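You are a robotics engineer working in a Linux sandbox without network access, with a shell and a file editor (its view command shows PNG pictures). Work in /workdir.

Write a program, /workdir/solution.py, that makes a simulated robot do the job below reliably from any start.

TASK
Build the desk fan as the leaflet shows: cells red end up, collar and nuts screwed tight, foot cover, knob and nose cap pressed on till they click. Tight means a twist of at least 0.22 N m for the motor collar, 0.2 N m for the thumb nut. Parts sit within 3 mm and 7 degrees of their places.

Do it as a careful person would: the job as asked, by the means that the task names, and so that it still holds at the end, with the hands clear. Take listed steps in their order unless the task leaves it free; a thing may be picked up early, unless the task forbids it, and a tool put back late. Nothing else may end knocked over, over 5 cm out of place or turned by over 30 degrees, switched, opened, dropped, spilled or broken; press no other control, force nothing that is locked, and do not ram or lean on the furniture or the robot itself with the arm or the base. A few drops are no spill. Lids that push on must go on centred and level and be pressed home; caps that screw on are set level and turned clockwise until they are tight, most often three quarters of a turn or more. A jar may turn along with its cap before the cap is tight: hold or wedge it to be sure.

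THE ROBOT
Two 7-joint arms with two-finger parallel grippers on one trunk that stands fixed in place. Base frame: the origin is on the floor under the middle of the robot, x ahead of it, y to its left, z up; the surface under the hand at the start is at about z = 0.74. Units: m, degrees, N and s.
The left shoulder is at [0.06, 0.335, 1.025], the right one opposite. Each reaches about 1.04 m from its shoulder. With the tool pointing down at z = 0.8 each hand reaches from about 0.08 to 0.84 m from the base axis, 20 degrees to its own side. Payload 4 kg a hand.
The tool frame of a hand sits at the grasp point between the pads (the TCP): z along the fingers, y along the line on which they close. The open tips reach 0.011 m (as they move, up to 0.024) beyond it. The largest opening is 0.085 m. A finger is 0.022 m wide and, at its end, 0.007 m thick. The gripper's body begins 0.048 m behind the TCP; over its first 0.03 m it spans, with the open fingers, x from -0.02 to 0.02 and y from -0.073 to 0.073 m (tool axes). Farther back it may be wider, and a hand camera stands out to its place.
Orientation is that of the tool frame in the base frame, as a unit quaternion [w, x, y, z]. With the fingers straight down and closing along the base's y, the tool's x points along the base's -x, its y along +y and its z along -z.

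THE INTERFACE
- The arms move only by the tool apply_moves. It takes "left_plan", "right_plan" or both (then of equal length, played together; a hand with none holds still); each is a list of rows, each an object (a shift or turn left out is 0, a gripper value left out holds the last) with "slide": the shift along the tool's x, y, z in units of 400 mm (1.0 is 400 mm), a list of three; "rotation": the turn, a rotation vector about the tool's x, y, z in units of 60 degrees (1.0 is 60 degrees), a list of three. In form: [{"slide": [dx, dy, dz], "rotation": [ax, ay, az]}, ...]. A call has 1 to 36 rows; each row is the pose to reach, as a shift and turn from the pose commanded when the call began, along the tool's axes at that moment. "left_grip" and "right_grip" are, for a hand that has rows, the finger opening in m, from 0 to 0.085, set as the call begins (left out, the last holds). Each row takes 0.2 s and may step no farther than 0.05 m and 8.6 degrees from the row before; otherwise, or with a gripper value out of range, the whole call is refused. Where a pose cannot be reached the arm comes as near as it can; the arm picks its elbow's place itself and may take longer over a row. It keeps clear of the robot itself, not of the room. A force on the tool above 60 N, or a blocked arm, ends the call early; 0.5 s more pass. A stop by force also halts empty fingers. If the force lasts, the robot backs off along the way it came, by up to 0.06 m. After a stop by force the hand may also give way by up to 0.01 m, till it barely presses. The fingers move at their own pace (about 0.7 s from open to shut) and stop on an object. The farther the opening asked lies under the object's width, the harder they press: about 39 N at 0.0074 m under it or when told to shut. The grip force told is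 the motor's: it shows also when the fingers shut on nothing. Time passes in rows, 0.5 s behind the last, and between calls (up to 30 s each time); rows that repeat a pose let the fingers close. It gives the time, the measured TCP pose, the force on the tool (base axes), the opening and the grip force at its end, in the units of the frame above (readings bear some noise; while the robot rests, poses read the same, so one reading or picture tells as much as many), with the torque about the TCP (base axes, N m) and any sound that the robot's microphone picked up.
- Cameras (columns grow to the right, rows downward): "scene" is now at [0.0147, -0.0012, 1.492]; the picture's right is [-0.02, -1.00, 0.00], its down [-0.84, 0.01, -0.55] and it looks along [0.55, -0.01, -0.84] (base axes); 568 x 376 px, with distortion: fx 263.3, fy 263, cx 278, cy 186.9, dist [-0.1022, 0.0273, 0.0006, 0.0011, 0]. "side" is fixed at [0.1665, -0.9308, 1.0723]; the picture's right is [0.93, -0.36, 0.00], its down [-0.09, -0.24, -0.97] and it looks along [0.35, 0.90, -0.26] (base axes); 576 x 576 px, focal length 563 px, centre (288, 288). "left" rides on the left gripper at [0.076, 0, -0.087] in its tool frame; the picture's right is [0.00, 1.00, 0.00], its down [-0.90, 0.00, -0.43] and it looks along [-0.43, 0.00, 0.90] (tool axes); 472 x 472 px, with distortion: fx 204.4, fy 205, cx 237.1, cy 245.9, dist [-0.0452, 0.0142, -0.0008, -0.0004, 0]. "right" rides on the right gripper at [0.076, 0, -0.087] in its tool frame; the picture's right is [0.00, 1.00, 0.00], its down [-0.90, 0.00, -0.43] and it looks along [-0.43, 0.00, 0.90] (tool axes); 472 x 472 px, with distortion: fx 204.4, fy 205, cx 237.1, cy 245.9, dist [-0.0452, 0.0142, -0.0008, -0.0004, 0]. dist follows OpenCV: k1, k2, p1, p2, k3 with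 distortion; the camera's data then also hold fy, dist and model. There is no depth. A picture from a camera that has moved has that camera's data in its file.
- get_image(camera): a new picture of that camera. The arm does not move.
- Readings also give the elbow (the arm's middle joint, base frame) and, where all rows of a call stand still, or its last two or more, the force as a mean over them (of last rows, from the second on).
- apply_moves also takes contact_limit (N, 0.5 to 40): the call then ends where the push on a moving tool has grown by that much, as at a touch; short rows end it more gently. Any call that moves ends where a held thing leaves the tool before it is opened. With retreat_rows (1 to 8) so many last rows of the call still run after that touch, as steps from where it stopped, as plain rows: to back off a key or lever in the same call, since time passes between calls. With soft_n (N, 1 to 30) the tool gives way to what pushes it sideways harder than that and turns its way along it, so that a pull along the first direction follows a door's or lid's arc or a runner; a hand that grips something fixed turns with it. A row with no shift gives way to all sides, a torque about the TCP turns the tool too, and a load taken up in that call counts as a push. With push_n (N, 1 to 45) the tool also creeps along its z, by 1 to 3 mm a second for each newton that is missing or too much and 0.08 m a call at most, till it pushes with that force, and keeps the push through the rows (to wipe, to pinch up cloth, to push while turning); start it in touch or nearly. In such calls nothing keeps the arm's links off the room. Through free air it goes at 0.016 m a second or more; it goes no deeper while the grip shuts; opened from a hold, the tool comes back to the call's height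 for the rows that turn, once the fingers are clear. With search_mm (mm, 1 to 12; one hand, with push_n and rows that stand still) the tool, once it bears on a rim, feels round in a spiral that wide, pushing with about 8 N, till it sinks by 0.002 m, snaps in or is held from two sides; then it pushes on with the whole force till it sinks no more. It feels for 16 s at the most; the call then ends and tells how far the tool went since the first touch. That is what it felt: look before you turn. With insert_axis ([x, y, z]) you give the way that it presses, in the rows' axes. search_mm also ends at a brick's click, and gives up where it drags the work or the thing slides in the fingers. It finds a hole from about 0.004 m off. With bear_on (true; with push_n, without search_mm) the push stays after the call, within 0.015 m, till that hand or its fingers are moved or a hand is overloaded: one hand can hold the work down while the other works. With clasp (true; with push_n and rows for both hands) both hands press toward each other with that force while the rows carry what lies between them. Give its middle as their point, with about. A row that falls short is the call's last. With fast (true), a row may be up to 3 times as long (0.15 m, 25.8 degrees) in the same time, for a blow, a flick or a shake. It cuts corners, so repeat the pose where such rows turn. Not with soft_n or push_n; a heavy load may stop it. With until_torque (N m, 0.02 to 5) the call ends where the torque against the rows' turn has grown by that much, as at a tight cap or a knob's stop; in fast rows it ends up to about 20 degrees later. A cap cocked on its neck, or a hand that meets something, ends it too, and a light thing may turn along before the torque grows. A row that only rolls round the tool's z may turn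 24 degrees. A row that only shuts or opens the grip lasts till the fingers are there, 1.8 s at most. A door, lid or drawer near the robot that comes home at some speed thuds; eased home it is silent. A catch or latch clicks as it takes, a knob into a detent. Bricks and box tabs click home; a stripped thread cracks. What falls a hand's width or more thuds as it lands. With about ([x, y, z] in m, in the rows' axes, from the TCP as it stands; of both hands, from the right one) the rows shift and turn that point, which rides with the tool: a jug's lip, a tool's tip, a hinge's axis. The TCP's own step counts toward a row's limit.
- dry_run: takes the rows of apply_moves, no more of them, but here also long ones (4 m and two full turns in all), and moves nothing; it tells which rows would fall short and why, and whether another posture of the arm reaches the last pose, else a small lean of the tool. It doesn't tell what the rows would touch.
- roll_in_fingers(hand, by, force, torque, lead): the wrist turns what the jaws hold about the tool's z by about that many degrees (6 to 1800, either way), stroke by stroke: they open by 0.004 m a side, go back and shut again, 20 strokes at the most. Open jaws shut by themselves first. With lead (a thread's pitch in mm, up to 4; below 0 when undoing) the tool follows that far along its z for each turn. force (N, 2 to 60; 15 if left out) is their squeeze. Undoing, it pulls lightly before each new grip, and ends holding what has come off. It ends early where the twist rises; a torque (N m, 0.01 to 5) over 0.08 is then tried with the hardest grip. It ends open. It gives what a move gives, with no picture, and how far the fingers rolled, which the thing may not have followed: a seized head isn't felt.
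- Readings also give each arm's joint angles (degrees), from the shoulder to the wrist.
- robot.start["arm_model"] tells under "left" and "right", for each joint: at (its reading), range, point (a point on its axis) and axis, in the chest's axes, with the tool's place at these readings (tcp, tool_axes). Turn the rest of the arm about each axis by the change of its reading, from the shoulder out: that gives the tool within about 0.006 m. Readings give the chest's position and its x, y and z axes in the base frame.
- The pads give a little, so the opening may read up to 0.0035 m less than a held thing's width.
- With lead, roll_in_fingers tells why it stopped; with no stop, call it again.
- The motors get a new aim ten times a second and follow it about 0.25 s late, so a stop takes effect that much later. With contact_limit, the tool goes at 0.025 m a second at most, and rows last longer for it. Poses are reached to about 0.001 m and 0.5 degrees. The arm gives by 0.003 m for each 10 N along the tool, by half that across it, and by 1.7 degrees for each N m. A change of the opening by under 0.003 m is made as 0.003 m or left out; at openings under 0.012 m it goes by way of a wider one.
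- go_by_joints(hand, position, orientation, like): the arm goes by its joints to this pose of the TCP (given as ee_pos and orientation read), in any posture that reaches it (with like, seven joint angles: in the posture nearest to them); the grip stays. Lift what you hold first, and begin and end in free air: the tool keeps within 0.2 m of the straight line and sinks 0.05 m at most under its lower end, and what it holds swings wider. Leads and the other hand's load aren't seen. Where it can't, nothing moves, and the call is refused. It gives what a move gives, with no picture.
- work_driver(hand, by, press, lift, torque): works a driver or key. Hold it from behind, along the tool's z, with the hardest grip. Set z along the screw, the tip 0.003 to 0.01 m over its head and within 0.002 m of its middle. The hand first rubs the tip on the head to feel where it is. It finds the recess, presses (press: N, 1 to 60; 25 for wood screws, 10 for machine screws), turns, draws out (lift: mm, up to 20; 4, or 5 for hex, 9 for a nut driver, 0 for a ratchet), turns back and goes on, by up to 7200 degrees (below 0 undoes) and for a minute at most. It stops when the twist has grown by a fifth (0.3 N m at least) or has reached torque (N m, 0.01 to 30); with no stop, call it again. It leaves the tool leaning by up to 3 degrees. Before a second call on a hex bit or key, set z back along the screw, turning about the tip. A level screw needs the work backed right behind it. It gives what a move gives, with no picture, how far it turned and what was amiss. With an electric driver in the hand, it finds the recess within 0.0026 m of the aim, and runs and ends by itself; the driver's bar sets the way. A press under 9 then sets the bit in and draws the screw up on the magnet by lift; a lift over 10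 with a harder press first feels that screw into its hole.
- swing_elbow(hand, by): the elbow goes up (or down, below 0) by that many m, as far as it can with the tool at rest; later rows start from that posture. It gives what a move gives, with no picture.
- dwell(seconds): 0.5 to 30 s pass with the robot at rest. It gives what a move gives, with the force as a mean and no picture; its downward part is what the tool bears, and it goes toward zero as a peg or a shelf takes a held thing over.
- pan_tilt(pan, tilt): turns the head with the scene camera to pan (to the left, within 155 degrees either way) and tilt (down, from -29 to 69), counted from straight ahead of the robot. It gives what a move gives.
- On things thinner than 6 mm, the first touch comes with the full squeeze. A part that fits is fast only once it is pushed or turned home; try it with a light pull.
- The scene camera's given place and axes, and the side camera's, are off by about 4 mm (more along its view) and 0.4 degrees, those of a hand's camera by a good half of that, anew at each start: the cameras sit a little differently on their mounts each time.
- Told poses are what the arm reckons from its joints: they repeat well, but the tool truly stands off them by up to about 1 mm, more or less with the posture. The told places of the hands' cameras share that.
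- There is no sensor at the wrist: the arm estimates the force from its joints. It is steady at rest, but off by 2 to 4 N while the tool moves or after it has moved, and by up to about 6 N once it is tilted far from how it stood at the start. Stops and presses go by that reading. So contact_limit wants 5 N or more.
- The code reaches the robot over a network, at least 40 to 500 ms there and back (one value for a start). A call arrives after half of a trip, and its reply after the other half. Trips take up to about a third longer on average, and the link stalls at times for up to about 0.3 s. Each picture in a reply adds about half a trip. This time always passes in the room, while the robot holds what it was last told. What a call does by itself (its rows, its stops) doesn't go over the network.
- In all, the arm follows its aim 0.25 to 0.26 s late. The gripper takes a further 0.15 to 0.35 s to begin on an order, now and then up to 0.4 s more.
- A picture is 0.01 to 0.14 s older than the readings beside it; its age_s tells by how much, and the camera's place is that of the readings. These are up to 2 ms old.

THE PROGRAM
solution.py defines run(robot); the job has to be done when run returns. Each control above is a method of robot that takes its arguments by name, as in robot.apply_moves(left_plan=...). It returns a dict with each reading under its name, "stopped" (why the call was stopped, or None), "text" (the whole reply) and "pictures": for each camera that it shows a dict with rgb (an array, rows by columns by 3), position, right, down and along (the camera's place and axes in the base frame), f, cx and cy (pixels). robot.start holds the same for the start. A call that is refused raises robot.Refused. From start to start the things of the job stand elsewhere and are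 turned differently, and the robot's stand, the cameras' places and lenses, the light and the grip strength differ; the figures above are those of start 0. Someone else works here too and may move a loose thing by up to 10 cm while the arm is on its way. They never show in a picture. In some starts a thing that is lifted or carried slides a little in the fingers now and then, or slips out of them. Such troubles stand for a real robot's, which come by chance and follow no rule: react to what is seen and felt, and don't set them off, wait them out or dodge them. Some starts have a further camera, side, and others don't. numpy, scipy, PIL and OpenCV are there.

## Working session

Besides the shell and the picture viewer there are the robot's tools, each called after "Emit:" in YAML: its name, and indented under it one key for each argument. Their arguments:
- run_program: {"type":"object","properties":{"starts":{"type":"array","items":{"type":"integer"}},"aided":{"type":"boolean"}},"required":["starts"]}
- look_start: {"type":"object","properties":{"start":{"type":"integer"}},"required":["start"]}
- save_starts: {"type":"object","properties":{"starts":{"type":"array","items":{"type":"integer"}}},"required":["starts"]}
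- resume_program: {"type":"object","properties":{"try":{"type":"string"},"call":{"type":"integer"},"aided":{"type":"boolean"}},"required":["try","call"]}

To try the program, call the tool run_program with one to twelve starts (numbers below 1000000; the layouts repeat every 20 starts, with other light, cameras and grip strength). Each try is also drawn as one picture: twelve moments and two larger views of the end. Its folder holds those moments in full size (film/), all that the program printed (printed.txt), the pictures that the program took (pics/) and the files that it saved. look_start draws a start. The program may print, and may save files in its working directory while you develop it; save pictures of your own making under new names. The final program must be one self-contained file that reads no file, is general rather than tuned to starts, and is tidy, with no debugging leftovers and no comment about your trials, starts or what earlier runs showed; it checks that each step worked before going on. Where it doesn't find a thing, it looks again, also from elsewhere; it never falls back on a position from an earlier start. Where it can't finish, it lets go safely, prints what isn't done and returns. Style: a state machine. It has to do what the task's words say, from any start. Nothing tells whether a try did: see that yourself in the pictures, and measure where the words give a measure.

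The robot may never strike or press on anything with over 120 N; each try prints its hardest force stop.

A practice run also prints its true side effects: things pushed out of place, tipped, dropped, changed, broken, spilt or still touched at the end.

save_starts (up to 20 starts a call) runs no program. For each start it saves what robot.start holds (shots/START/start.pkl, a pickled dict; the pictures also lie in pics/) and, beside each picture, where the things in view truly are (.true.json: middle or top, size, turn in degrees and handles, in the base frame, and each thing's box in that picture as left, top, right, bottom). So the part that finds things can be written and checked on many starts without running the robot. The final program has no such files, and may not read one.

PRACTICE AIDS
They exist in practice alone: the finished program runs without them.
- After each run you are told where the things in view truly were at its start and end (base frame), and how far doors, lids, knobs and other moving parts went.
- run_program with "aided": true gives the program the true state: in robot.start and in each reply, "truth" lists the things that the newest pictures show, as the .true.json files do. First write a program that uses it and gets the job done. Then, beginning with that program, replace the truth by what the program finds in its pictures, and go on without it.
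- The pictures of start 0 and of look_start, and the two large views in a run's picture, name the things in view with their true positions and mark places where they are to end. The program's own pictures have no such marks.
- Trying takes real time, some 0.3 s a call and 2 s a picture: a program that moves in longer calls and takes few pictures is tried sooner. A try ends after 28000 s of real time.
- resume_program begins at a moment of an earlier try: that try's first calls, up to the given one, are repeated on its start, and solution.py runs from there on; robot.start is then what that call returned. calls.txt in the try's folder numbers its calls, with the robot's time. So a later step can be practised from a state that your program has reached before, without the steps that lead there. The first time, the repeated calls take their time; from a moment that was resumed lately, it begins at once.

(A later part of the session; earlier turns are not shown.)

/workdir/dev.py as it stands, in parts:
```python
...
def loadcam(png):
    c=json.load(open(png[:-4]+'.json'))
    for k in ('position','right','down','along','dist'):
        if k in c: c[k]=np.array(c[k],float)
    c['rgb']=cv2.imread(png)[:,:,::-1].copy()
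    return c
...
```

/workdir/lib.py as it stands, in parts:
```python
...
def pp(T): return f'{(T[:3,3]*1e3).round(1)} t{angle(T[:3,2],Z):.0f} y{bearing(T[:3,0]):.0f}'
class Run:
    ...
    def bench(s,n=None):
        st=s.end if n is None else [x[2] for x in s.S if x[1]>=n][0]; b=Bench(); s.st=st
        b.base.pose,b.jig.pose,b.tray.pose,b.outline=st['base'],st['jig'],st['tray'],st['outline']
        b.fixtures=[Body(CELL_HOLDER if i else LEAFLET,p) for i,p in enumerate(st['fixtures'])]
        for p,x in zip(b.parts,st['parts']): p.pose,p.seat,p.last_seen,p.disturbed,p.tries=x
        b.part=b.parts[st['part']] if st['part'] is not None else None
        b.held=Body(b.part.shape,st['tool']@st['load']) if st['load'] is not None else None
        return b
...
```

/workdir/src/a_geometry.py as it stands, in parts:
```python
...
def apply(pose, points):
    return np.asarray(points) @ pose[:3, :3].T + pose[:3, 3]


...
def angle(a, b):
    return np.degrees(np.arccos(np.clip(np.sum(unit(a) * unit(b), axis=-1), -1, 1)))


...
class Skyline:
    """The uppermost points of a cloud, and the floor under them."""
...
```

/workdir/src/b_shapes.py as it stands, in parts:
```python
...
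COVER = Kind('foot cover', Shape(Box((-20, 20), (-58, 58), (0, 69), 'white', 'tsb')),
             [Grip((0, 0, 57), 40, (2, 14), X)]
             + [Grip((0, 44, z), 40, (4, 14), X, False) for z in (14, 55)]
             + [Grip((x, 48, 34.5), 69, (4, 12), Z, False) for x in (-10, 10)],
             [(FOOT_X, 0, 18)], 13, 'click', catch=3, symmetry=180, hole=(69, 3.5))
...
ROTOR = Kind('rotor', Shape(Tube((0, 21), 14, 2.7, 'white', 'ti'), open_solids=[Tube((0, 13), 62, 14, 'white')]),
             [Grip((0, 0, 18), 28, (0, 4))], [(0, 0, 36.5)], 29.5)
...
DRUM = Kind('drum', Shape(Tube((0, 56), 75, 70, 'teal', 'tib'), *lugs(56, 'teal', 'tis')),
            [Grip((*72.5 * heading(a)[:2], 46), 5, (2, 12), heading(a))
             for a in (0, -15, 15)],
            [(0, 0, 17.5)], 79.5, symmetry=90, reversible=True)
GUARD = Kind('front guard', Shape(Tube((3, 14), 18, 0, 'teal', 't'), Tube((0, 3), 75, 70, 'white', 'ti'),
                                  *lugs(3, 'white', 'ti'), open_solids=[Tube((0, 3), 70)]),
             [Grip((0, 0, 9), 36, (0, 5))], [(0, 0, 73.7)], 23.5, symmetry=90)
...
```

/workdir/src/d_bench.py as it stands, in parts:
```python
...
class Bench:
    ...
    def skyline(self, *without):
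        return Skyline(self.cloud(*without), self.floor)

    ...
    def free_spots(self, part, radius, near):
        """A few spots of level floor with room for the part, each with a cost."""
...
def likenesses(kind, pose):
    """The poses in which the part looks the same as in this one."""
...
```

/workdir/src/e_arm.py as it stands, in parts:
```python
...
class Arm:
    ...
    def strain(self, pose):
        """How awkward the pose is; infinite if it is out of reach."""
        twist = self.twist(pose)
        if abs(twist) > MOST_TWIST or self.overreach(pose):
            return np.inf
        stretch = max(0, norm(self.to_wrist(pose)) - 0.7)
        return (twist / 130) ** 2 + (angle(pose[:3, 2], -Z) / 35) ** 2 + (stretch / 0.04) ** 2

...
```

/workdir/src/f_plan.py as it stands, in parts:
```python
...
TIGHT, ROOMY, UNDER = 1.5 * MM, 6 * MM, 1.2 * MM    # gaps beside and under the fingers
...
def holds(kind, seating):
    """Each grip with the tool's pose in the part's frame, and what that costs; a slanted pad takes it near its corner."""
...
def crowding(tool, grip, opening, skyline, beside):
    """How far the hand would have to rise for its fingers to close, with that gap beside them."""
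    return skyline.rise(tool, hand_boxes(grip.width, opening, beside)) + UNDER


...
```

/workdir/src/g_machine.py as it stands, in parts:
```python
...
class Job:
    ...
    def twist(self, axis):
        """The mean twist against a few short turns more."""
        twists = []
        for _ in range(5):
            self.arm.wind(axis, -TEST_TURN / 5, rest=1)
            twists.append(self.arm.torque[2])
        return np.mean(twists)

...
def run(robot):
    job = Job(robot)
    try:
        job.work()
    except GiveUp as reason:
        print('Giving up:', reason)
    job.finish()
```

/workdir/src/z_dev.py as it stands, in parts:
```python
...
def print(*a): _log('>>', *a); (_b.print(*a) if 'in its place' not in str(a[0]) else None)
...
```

View /workdir/v/a.png

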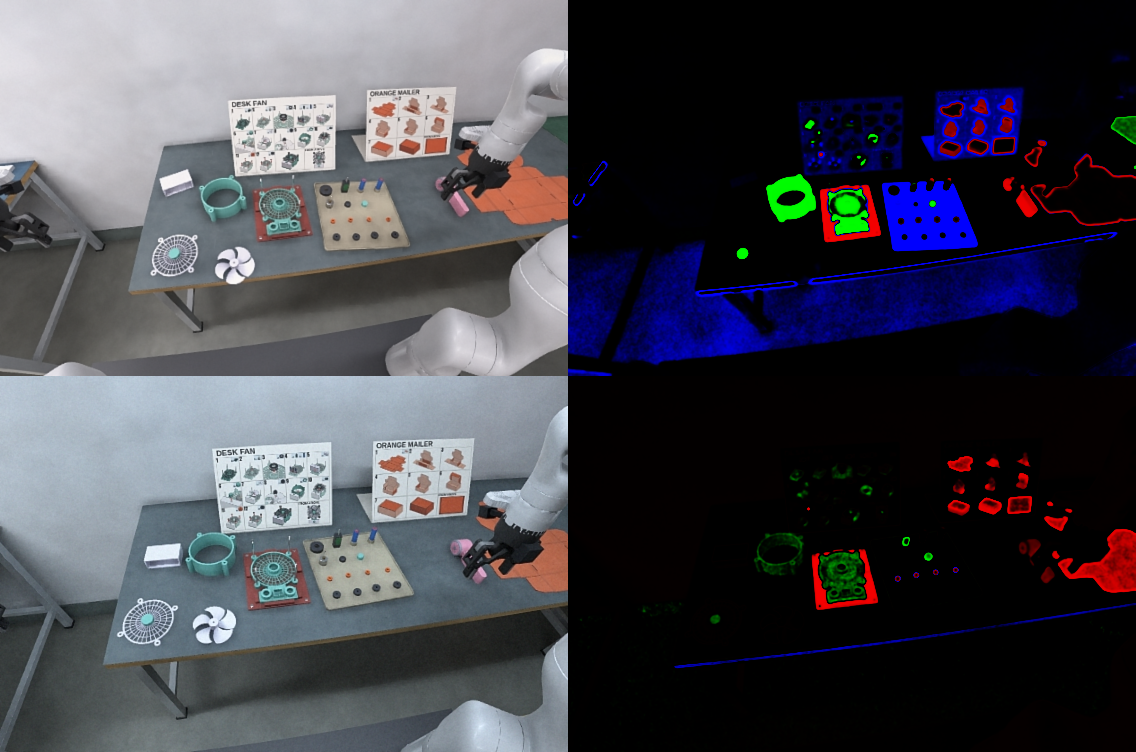

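```bash
cd /workdir && sed -n '/LOOK foot cover/,$p' runs/017_start1/log.txt | cut -c1-200 | sed -n '35,44p'; grep -A2 "^190 \|^191 " runs/017_start1/calls.txt | head -3; for s in 2 3 7 10; do echo == $s; sed -n '/LOOK foot cover/,/LOOK speed knob/p' runs/017_start$s/log.txt | grep "locate\|plan\|slid?\|push\|PRESS\|#.*row\|load" | grep -B1 -A1 "slid?\|plan\|push" | grep -v "^--" | sed 's/foot cover//; s/TRUTH//; s/ z \[.*//; s/ op [0-9]* fall [0-9.]*//g' | cut -c1-190; done
```

```text
   load [-2.8  0.1  3.3] [-0.9  5.4  0.3] w 0.0433 [  0.51 213.  ] TRUTH d=[-0.2 -1.8 -6.3] tilt 179 yaw 76.0 z [0.769, 0.839]
   slid? True 0.8s
   load [-2.8  0.1  3.3] [-0.9  5.4  0.3] w 0.0433 [  0.51 213.  ] TRUTH d=[-0.2 -1.8 -6.3] tilt 179 yaw 76.0 z [0.769, 0.839]
>> The foot cover has slid in the fingers.
NEW_GOAL foot cover #197 t=458 r=631 
      #199 26 {'contact_limit': 6} [713.5 302.5 791.6] w 0.0429 F [0.1, 0.5, 1.8] T [0.15, -0.26, 0.04]  row 9: the force on the tool changed by as much as was asked
   plan 7.3s none
LOOK foot cover #200 t=466 r=638 
   search foot cover 14.5s: [712.6 300.9 739.4] t0.2 y166 c0.79 e0.75 n979 h1.0 m0.69 | [875.6 409.1 760.1] t90.0 y-21 c0.75 e0.30 n251 h0 m0.22
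   locate foot cover [712.6 300.9 739.4] t0.2 y166 c0.79 e0.75 n979 h1.0 m0.68 TRUTH d=[-0.4 -1.2 -0.1] tilt 180 yaw 76.0 z [0.74, 0.809]
190 443.7 s apply_moves
191 445.0 s apply_moves
192 446.3 s apply_moves
== 2
   locate  [597.3 269.2 759.5] t90.1 y-162 c0.95 e0.92 n390 h1.0 m1.00  d=[-0.2 -1.  -0.6] tilt 90 yaw -93.0
   plan 4.7s left seat None cost 4.2 w69 tip [ 1.5 39.5 34.5] | lean 45 tw 65 c 1.9 [597.3 269.2 759.5] t90.1 y-162 | lean 45 tw 78 c 2.3 [590.1 251.6 798. ] t90.0 y-135
   load [-1.3 -0.4  5.6] [-0.7 -0.1 -0.5] w 0.0687 [  0.68 240.  ]  d=[ 0.2 -1.7 -0.3] tilt 90 yaw -93.0
   locate  [590.5 252.5 797.7] t90.2 y-135 c0.94 e0.93 n291 h1.0 m1.00  d=[ 0.1 -1.1 -0.5] tilt 90 yaw 135.0
   plan 0.3s left seat 0 cost 4.1 w40 tip [  0.  -11.3  47.4] | lean 60 tw -73 c 3.3 [590.5 252.5 797.7] t90.2 y-135 | lean 30 tw -31 c 0.8 [405.3 -88.6 757.3] t0.0 y180
   load [4.4 0.8 7.8] [0.1 0.  0.3] w 0.04 [  0.75 224.  ]  d=[-0.6 -0.7 -0.7] tilt 90 yaw 45.0
   load [ 6.2 -0.5  7.3] [ 0.2 -0.2  0.3] w 0.04 [  0.87 224.  ]  d=[ 0.6 -1.2 -1.1] tilt 0 yaw 89.0
   slid? True 0.8s
   load [ 6.2 -0.5  7.3] [ 0.2 -0.2  0.3] w 0.04 [  0.87 224.  ]  d=[ 0.6 -1.2 -1.1] tilt 0 yaw 89.0
   plan 0.0s left seat 0 cost 4.1 w40 tip [  0.6 -12.8  47.1] | lean 60 tw -73 c 3.3 [590.5 252.5 797.7] t90.2 y-135 | lean 30 tw -31 c 0.8 [405.3 -88.6 757.3] t0.0 y180
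   load [ 6.3 -0.1  7.3] [0.1 0.  0.1] w 0.04 [  0.85 233.  ]  d=[ 0.4 -0.7 -0.9] tilt 0 yaw 90.0
PRESS  #193 t=415 r=582 gap 1.2
   push 22: clicks 1 ['825.0/3', '825.0/6', '825.0/8', '824.9/11', '824.9/13', '823.9/14snap', '823.9/2'] 
== 3
   locate  [684.6 319.7 759.4] t89.9 y-145 c0.93 e0.87 n459 h1.0 m0.93  d=[-0.9 -1.6 -0.5] tilt 90 yaw -168.0
   plan 3.2s left seat None cost 4.0 w69 tip [-1.5 39.5 34.5] | lean 45 tw 19 c 1.7 [684.6 319.7 759.4] t89.9 y35 | lean 45 tw 68 c 2.3 [735.9 367.6 798. ] t90.0 y-90
   load [-0.5  0.8  5.2] [ 0.2  0.1 -0.1] w 0.0687 [  0.81 239.  ]  d=[-1.2 -1.1 -0.7] tilt 90 yaw -167.0
   load [0.7 0.2 6. ] [ 0.1 -0.2 -0.3] w 0.0687 [  0.81 251.  ]  d=[-0.  -1.  -0.4] tilt 91 yaw -178.0
   slid? True 0.1s
   load [0.7 0.2 6. ] [ 0.1 -0.2 -0.3] w 0.0687 [  0.81 251.  ]  d=[-0.  -1.  -0.4] tilt 91 yaw -178.0
      #184 26 {'contact_limit': 6} [700.5 380.5 850.6] w 0.0687 F [1.3, -0.5, 2.4] T [0.01, 0.24, -0.09]  row 10: the force on the tool changed by as much as was asked
   plan 5.8s none
   locate  [735.5 367.2 797.6] t90.1 y-90 c0.84 e0.80 n953 h1.0 m0.77  d=[ 0.  -1.1 -0.4] tilt 90 yaw 0.0
   plan 0.1s left seat 0 cost 4.2 w40 tip [  0.  -10.6  51.2] | lean 53 tw -4 c 2.3 [735.5 367.2 797.6] t90.1 y-90 | lean 37 tw 110 c 1.8 [556. -39. 758.] t0.0 y-0
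   load [ 4.8  1.1 11. ] [0.1 0.1 0.1] w 0.0401 [  0.73 223.  ]  d=[-1.2 -1.  -0.8] tilt 90 yaw -68.0
PRESS  #205 t=434 r=621 gap 1.5
   push 22: clicks 1 ['828.8/6', '828.7/8', '828.7/9', '828.5/12', '828.4/13', '828.2/15', '827.5/18snap', '827.5/4'] 
== 7
   locate  [750.  282.  759.1] t90.0 y33 c0.82 e0.83 n459 h0 m0.68  d=[-0.8 -0.7 -0.9] tilt 90 yaw 12.0
   plan 2.8s left seat None cost 3.9 w69 tip [ 1.5 39.5 34.5] | lean 45 tw 30 c 1.7 [750.  282.  759.1] t90.0 y33 | lean 45 tw -79 c 2.2 [790.7 241.7 798. ] t90.0 y-105
   load [0.2 1.2 5.1] [ 0.2  0.1 -0.6] w 0.0689 [  0.82 238.  ]  d=[-1.3 -1.4 -1.1] tilt 90 yaw 12.0
   load [2.9 1.1 5.5] [ 0.2  0.1 -0.5] w 0.0689 [  0.73 238.  ]  d=[-0.8 -0.1 -0.9] tilt 90 yaw -26.0
   slid? True 0.2s
   load [2.9 1.1 5.5] [ 0.2  0.1 -0.5] w 0.0689 [  0.73 238.  ]  d=[-0.8 -0.1 -0.9] tilt 90 yaw -26.0
      #190 26 {'contact_limit': 6} [755.  238.8 851.2] w 0.0689 F [-2.5, -2.2, -1.2] T [0.45, -0.26, -0.09]  row 9: the force on the tool changed by as much as was asked
   plan 5.9s none
   locate  [790.4 240.3 797.1] t90.1 y-105 c0.90 e0.78 n872 h1.0 m0.81  d=[-0.9 -0.8 -1. ] tilt 90 yaw 165.0
   plan 0.1s left seat 0 cost 4.4 w40 tip [  0.  -10.6  51.2] | lean 53 tw -13 c 2.3 [790.4 240.3 797.1] t90.1 y-105 | lean 37 tw 124 c 2.0 [ 554.8 -188.   757.9] t0.0 y0
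   load [ 5.   1.6 11.4] [0.  0.2 0.2] w 0.0399 [  0.82 222.  ]  d=[-1.1 -1.4 -1.3] tilt 90 yaw 75.0
   load [ 6.1 -0.2 12.8] [0.1 0.2 0.2] w 0.0399 [  0.83 239.  ]  d=[-0.6 -1.1 -0.6] tilt 0 yaw -90.0
   slid? True 0.8s
   load [ 6.1 -0.2 12.8] [0.1 0.2 0.2] w 0.0399 [  0.83 239.  ]  d=[-0.6 -1.1 -0.6] tilt 0 yaw -90.0
   plan 0.0s left seat 0 cost 4.4 w40 tip [  0.2 -10.5  53.3] | lean 53 tw -13 c 2.3 [790.4 240.3 797.1] t90.1 y-105 | lean 37 tw 124 c 2.0 [ 554.8 -188.   757.9] t0.0 y0
   load [ 6.1 -0.4 12.8] [ 0. -0.  0.] w 0.0399 [  0.8 225. ]  d=[-0.2 -0.9 -0.6] tilt 0 yaw -90.0
PRESS  #213 t=454 r=627 gap 3.4
   push 22: clicks 1 ['831.2/-3', '830.0/-0', '829.8/1', '829.6/3', '829.3/4', '829.0/6', '828.9/7', '829.0/9', '828.9/11', '828.1/11snap', '828.1/-2'] 
== 10
   locate  [905.7 211.7 759.4] t90.0 y-154 c0.89 e0.86 n459 h1.0 m0.88  d=[-1.  -0.1 -0.6] tilt 90 yaw -172.0
   plan 1.4s left seat None cost 4.5 w69 tip [-1.5 39.5 34.5] | lean 45 tw 20 c 1.7 [905.7 211.7 759.4] t90.0 y26 | lean 45 tw 94 c 2.8 [836.3 254.6 798. ] t90.0 y-75
   load [-0.6  0.5  4.4] [ 0.1 -0.2  0.1] w 0.0688 [  0.8 240. ]  d=[-1.8 -0.7 -0.9] tilt 90 yaw -172.0
   load [ 0.1 -0.2  7.4] [ 0.   0.5 -0.2] w 0.0688 [  0.59 254.  ]  d=[ 0.2 -1.2 -1.5] tilt 90 yaw -146.0
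   slid? True 0.1s
   load [ 0.1 -0.2  7.4] [ 0.   0.5 -0.2] w 0.0688 [  0.59 254.  ]  d=[ 0.2 -1.2 -1.5] tilt 90 yaw -146.0
      #173 26 {'contact_limit': 6} [819.4 279.4 850.1] w 0.0688 F [1.6, -0.7, 1.0] T [0.27, 0.22, 0.09]  row 11: the force on the tool changed by as much as was asked
   plan 7.1s none
   locate  [855.4 276.1 797.6] t90.1 y-75 c0.88 e0.69 n949 h1.0 m0.70  d=[-0.9  0.2 -0.5] tilt 90 yaw 15.0
   plan 0.1s left seat 0 cost 4.4 w40 tip [ 0.  10.6 51.2] | lean 53 tw 31 c 2.4 [855.4 276.1 797.6] t90.1 y105 | lean 37 tw 119 c 2.0 [ 555.9 -140.4  758.5] t0.0 y180
   load [ 4.6  0.2 10.7] [-0.2  0.2 -0.1] w 0.04 [  0.67 233.  ]  d=[-1.2 -1.2 -0.8] tilt 90 yaw 106.0
   load [ 5.6  0.1 11.9] [-0.3 -0.  -0.1] w 0.04 [  0.85 239.  ]  d=[-0.7 -0.2 -0.3] tilt 1 yaw 89.0
   slid? True 0.1s
   load [ 5.6  0.1 11.9] [-0.3 -0.  -0.1] w 0.04 [  0.85 239.  ]  d=[-0.7 -0.2 -0.3] tilt 1 yaw 89.0
   plan 0.0s left seat 0 cost 4.4 w40 tip [ 0.1 10.6 52.2] | lean 53 tw 31 c 2.4 [855.4 276.1 797.6] t90.1 y105 | lean 37 tw 119 c 2.0 [ 555.9 -140.4  758.5] t0.0 y180
   load [ 5.4 -0.2 12. ] [-0. -0. -0.] w 0.04 [  0.82 239.  ]  d=[-0.9 -1.1 -0.6] tilt 0 yaw 89.0
PRESS  #196 t=424 r=534 gap 0.9
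   push 22: clicks 1 ['828.6/5', '828.5/8', '828.5/9', '828.5/12', '828.5/13', '828.4/15', '828.4/16', '828.3/19', '828.3/20', '827.2/23snap', '827.4/1'] 
```

```bash
cd /workdir && cat >> lib.py <<'E'
class FakeRobot:
    def __init__(s,run):
        s.start={'pictures':{k:dev.loadcam(glob.glob(f'{run.d}/pics/*_{k}.png')[0]) for k in('left','right')}}
        for k in('left','right'): s.start[k+'_orientation']=[0,0,1,0]; s.start[k+'_ee_pos']=[.4,0,1]; s.start[k+'_grip_width']=.085
    class Refused(Exception): pass
E
cat > t5.py <<'E'
exec(open('lib.py').read())
r=Run('017_start5'); b=r.bench(168); p=b.part; arm=Arm(FakeRobot(r),'left',b); sky=b.skyline(p)
for grip,hold,cost in holds(COVER,False):
    if grip.width<.05 or cost>0: continue
    for pose in likenesses(COVER,p.pose):
        t=pose@hold
        if 25<angle(t[:3,2],-Z)<63 and t[2,0]>0: print(grip.centre*1e3,round(angle(t[:3,2],-Z)),(t[:3,3]*1e3).round(),'tw',round(arm.twist(t)),round(arm.strain(t),1),[round(crowding(t,grip,o,s,TIGHT)*1e3,1) for o in(.083,.076) for s in (Skyline(apply(pose,COVER.shape.cloud)),sky)])
print(b.free_spots(p,.04,p.middle))
for q in b.parts:
    if q.kind in (DRUM,GUARD,ROTOR): print(q.kind.name,pp(q.pose))
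print(pp(b.fixtures[0].pose))
E
python t5.py
```

```text
[-10.   48.   34.5] 30 [625. 313. 773.] tw -152 inf [np.float64(-3.8), np.float64(-11.2), np.float64(-3.8), np.float64(-11.2)]
[-10.   48.   34.5] 30 [621. 310. 773.] tw 47 0.9 [np.float64(-15.4), np.float64(13.4), np.float64(-15.4), np.float64(13.4)]
[-10.   48.   34.5] 37 [626. 313. 773.] tw -153 inf [np.float64(0.1), np.float64(-10.7), np.float64(0.1), np.float64(-10.7)]
[-10.   48.   34.5] 37 [621. 310. 773.] tw 51 1.3 [np.float64(-16.4), np.float64(17.2), np.float64(-16.4), np.float64(17.2)]
[-10.   48.   34.5] 45 [626. 313. 772.] tw -154 inf [np.float64(5.6), np.float64(-10.5), np.float64(5.6), np.float64(-10.5)]
[-10.   48.   34.5] 45 [621. 310. 772.] tw 54 1.8 [np.float64(-18.5), np.float64(22.0), np.float64(-18.5), np.float64(22.0)]
[-10.   48.   34.5] 53 [626. 313. 772.] tw -155 inf [np.float64(9.7), np.float64(-10.6), np.float64(9.7), np.float64(-10.6)]
[-10.   48.   34.5] 53 [620. 309. 772.] tw 58 2.5 [-998.8, np.float64(26.9), -998.8, np.float64(26.9)]
[-10.   48.   34.5] 60 [627. 313. 771.] tw -156 inf [np.float64(18.7), np.float64(-11.0), np.float64(18.7), np.float64(-11.0)]
[-10.   48.   34.5] 60 [620. 309. 771.] tw 60 3.2 [-998.8, np.float64(31.1), -998.8, np.float64(31.1)]
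[-10.   48.   34.5] 60 [707. 366. 752.] tw -158 inf [-998.8, np.float64(8.6), -998.8, np.float64(8.6)]
[-10.   48.   34.5] 60 [701. 362. 752.] tw 49 3.1 [np.float64(38.6), np.float64(8.6), np.float64(38.6), np.float64(8.6)]
[-10.   48.   34.5] 53 [707. 366. 752.] tw -158 inf [np.float64(-101.8), np.float64(9.0), np.float64(-101.8), np.float64(9.0)]
[-10.   48.   34.5] 53 [701. 362. 752.] tw 47 2.4 [np.float64(30.0), np.float64(9.0), np.float64(30.0), np.float64(9.0)]
[-10.   48.   34.5] 45 [706. 366. 753.] tw -157 inf [np.float64(1.6), np.float64(9.1), np.float64(1.6), np.float64(9.1)]
[-10.   48.   34.5] 45 [701. 362. 753.] tw 45 1.8 [np.float64(25.7), np.float64(9.1), np.float64(25.7), np.float64(9.1)]
[-10.   48.   34.5] 37 [706. 365. 753.] tw -156 inf [np.float64(3.7), np.float64(8.9), np.float64(3.7), np.float64(8.9)]
[-10.   48.   34.5] 37 [702. 362. 753.] tw 42 1.2 [np.float64(20.0), np.float64(8.9), np.float64(20.0), np.float64(8.9)]
[-10.   48.   34.5] 30 [706. 365. 753.] tw -155 inf [np.float64(4.6), np.float64(8.4), np.float64(4.6), np.float64(8.4)]
[-10.   48.   34.5] 30 [702. 363. 753.] tw 40 0.8 [np.float64(16.2), np.float64(8.4), np.float64(16.2), np.float64(8.4)]
[10.  48.  34.5] 30 [625. 313. 753.] tw -152 inf [np.float64(16.2), np.float64(8.8), np.float64(16.2), np.float64(8.8)]
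[10.  48.  34.5] 30 [622. 310. 753.] tw 47 0.9 [np.float64(4.7), np.float64(33.5), np.float64(4.7), np.float64(33.5)]
[10.  48.  34.5] 37 [626. 313. 753.] tw -153 inf [np.float64(20.3), np.float64(9.3), np.float64(20.3), np.float64(9.3)]
[10.  48.  34.5] 37 [621. 310. 753.] tw 51 1.3 [np.float64(3.7), np.float64(37.2), np.float64(3.7), np.float64(37.2)]
[10.  48.  34.5] 45 [626. 313. 752.] tw -154 inf [np.float64(25.5), np.float64(9.5), np.float64(25.5), np.float64(9.5)]
[10.  48.  34.5] 45 [621. 310. 752.] tw 54 1.8 [np.float64(1.6), np.float64(42.1), np.float64(1.6), np.float64(42.1)]
[10.  48.  34.5] 53 [626. 313. 752.] tw -155 inf [np.float64(29.6), np.float64(9.4), np.float64(29.6), np.float64(9.4)]
[10.  48.  34.5] 53 [620. 310. 752.] tw 58 2.5 [-998.8, np.float64(46.8), -998.8, np.float64(46.8)]
[10.  48.  34.5] 60 [627. 314. 751.] tw -156 inf [np.float64(38.8), np.float64(9.0), np.float64(38.8), np.float64(9.0)]
[10.  48.  34.5] 60 [620. 309. 751.] tw 60 3.2 [-998.8, np.float64(51.0), -998.8, np.float64(51.0)]
[10.  48.  34.5] 60 [707. 366. 772.] tw -158 inf [-998.8, np.float64(-11.4), -998.8, np.float64(-11.4)]
[10.  48.  34.5] 60 [701. 362. 772.] tw 49 3.1 [np.float64(18.7), np.float64(-11.4), np.float64(18.7), np.float64(-11.4)]
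[10.  48.  34.5] 53 [707. 366. 772.] tw -158 inf [np.float64(-21.9), np.float64(-11.0), np.float64(-21.9), np.float64(-11.0)]
[10.  48.  34.5] 53 [701. 362. 772.] tw 47 2.4 [np.float64(9.8), np.float64(-11.0), np.float64(9.8), np.float64(-11.0)]
[10.  48.  34.5] 45 [706. 366. 773.] tw -157 inf [np.float64(-18.3), np.float64(-10.9), np.float64(-18.3), np.float64(-10.9)]
[10.  48.  34.5] 45 [701. 362. 773.] tw 45 1.8 [np.float64(5.6), np.float64(-10.9), np.float64(5.6), np.float64(-10.9)]
[10.  48.  34.5] 37 [706. 365. 773.] tw -156 inf [np.float64(-16.3), np.float64(-11.1), np.float64(-16.3), np.float64(-11.1)]
[10.  48.  34.5] 37 [702. 362. 773.] tw 42 1.2 [np.float64(0.1), np.float64(-11.1), np.float64(0.1), np.float64(-11.1)]
[10.  48.  34.5] 30 [706. 365. 773.] tw -155 inf [np.float64(-15.3), np.float64(-11.6), np.float64(-15.3), np.float64(-11.6)]
[10.  48.  34.5] 30 [702. 363. 773.] tw 40 0.8 [np.float64(-3.8), np.float64(-11.6), np.float64(-3.8), np.float64(-11.6)]
[(array([0.66, 0.34, 0.74]), np.float64(0.033410529055732635)), (array([0.7 , 0.3 , 0.74]), np.float64(0.8101639853260405)), (array([0.63, 0.29, 0.74]), np.float64(1.1373210975007368)), (array([0.65, 0.17, 0.74]), np.float64(1.3014324465878349)), (array([ 0.43, -0.17,  0.74]), np.float64(4.031323386828585)), (array([ 0.63, -0.26,  0.74]), np.float64(4.164943186206642))]
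rotor [470.4 157.9 739.6] t0 y-0
drum [650.6 169.7 739.5] t0 y3
front guard [504.2 340.9 738.9] t0 y-0
[801.2  67.2 740. ] t25 y-10
```

```bash
cd /workdir; wc -l src/*.py; cat mk.sh
```

```text
  244 src/a_geometry.py
  145 src/b_shapes.py
  315 src/c_vision.py
  327 src/d_bench.py
  228 src/e_arm.py
  138 src/f_plan.py
  410 src/g_machine.py
   96 src/z_dev.py
 1903 total
cd /workdir; cat src/[a-g]_*.py src/z_dev.py $@ > solution.py; python -c "import solution" && wc -l solution.py
```

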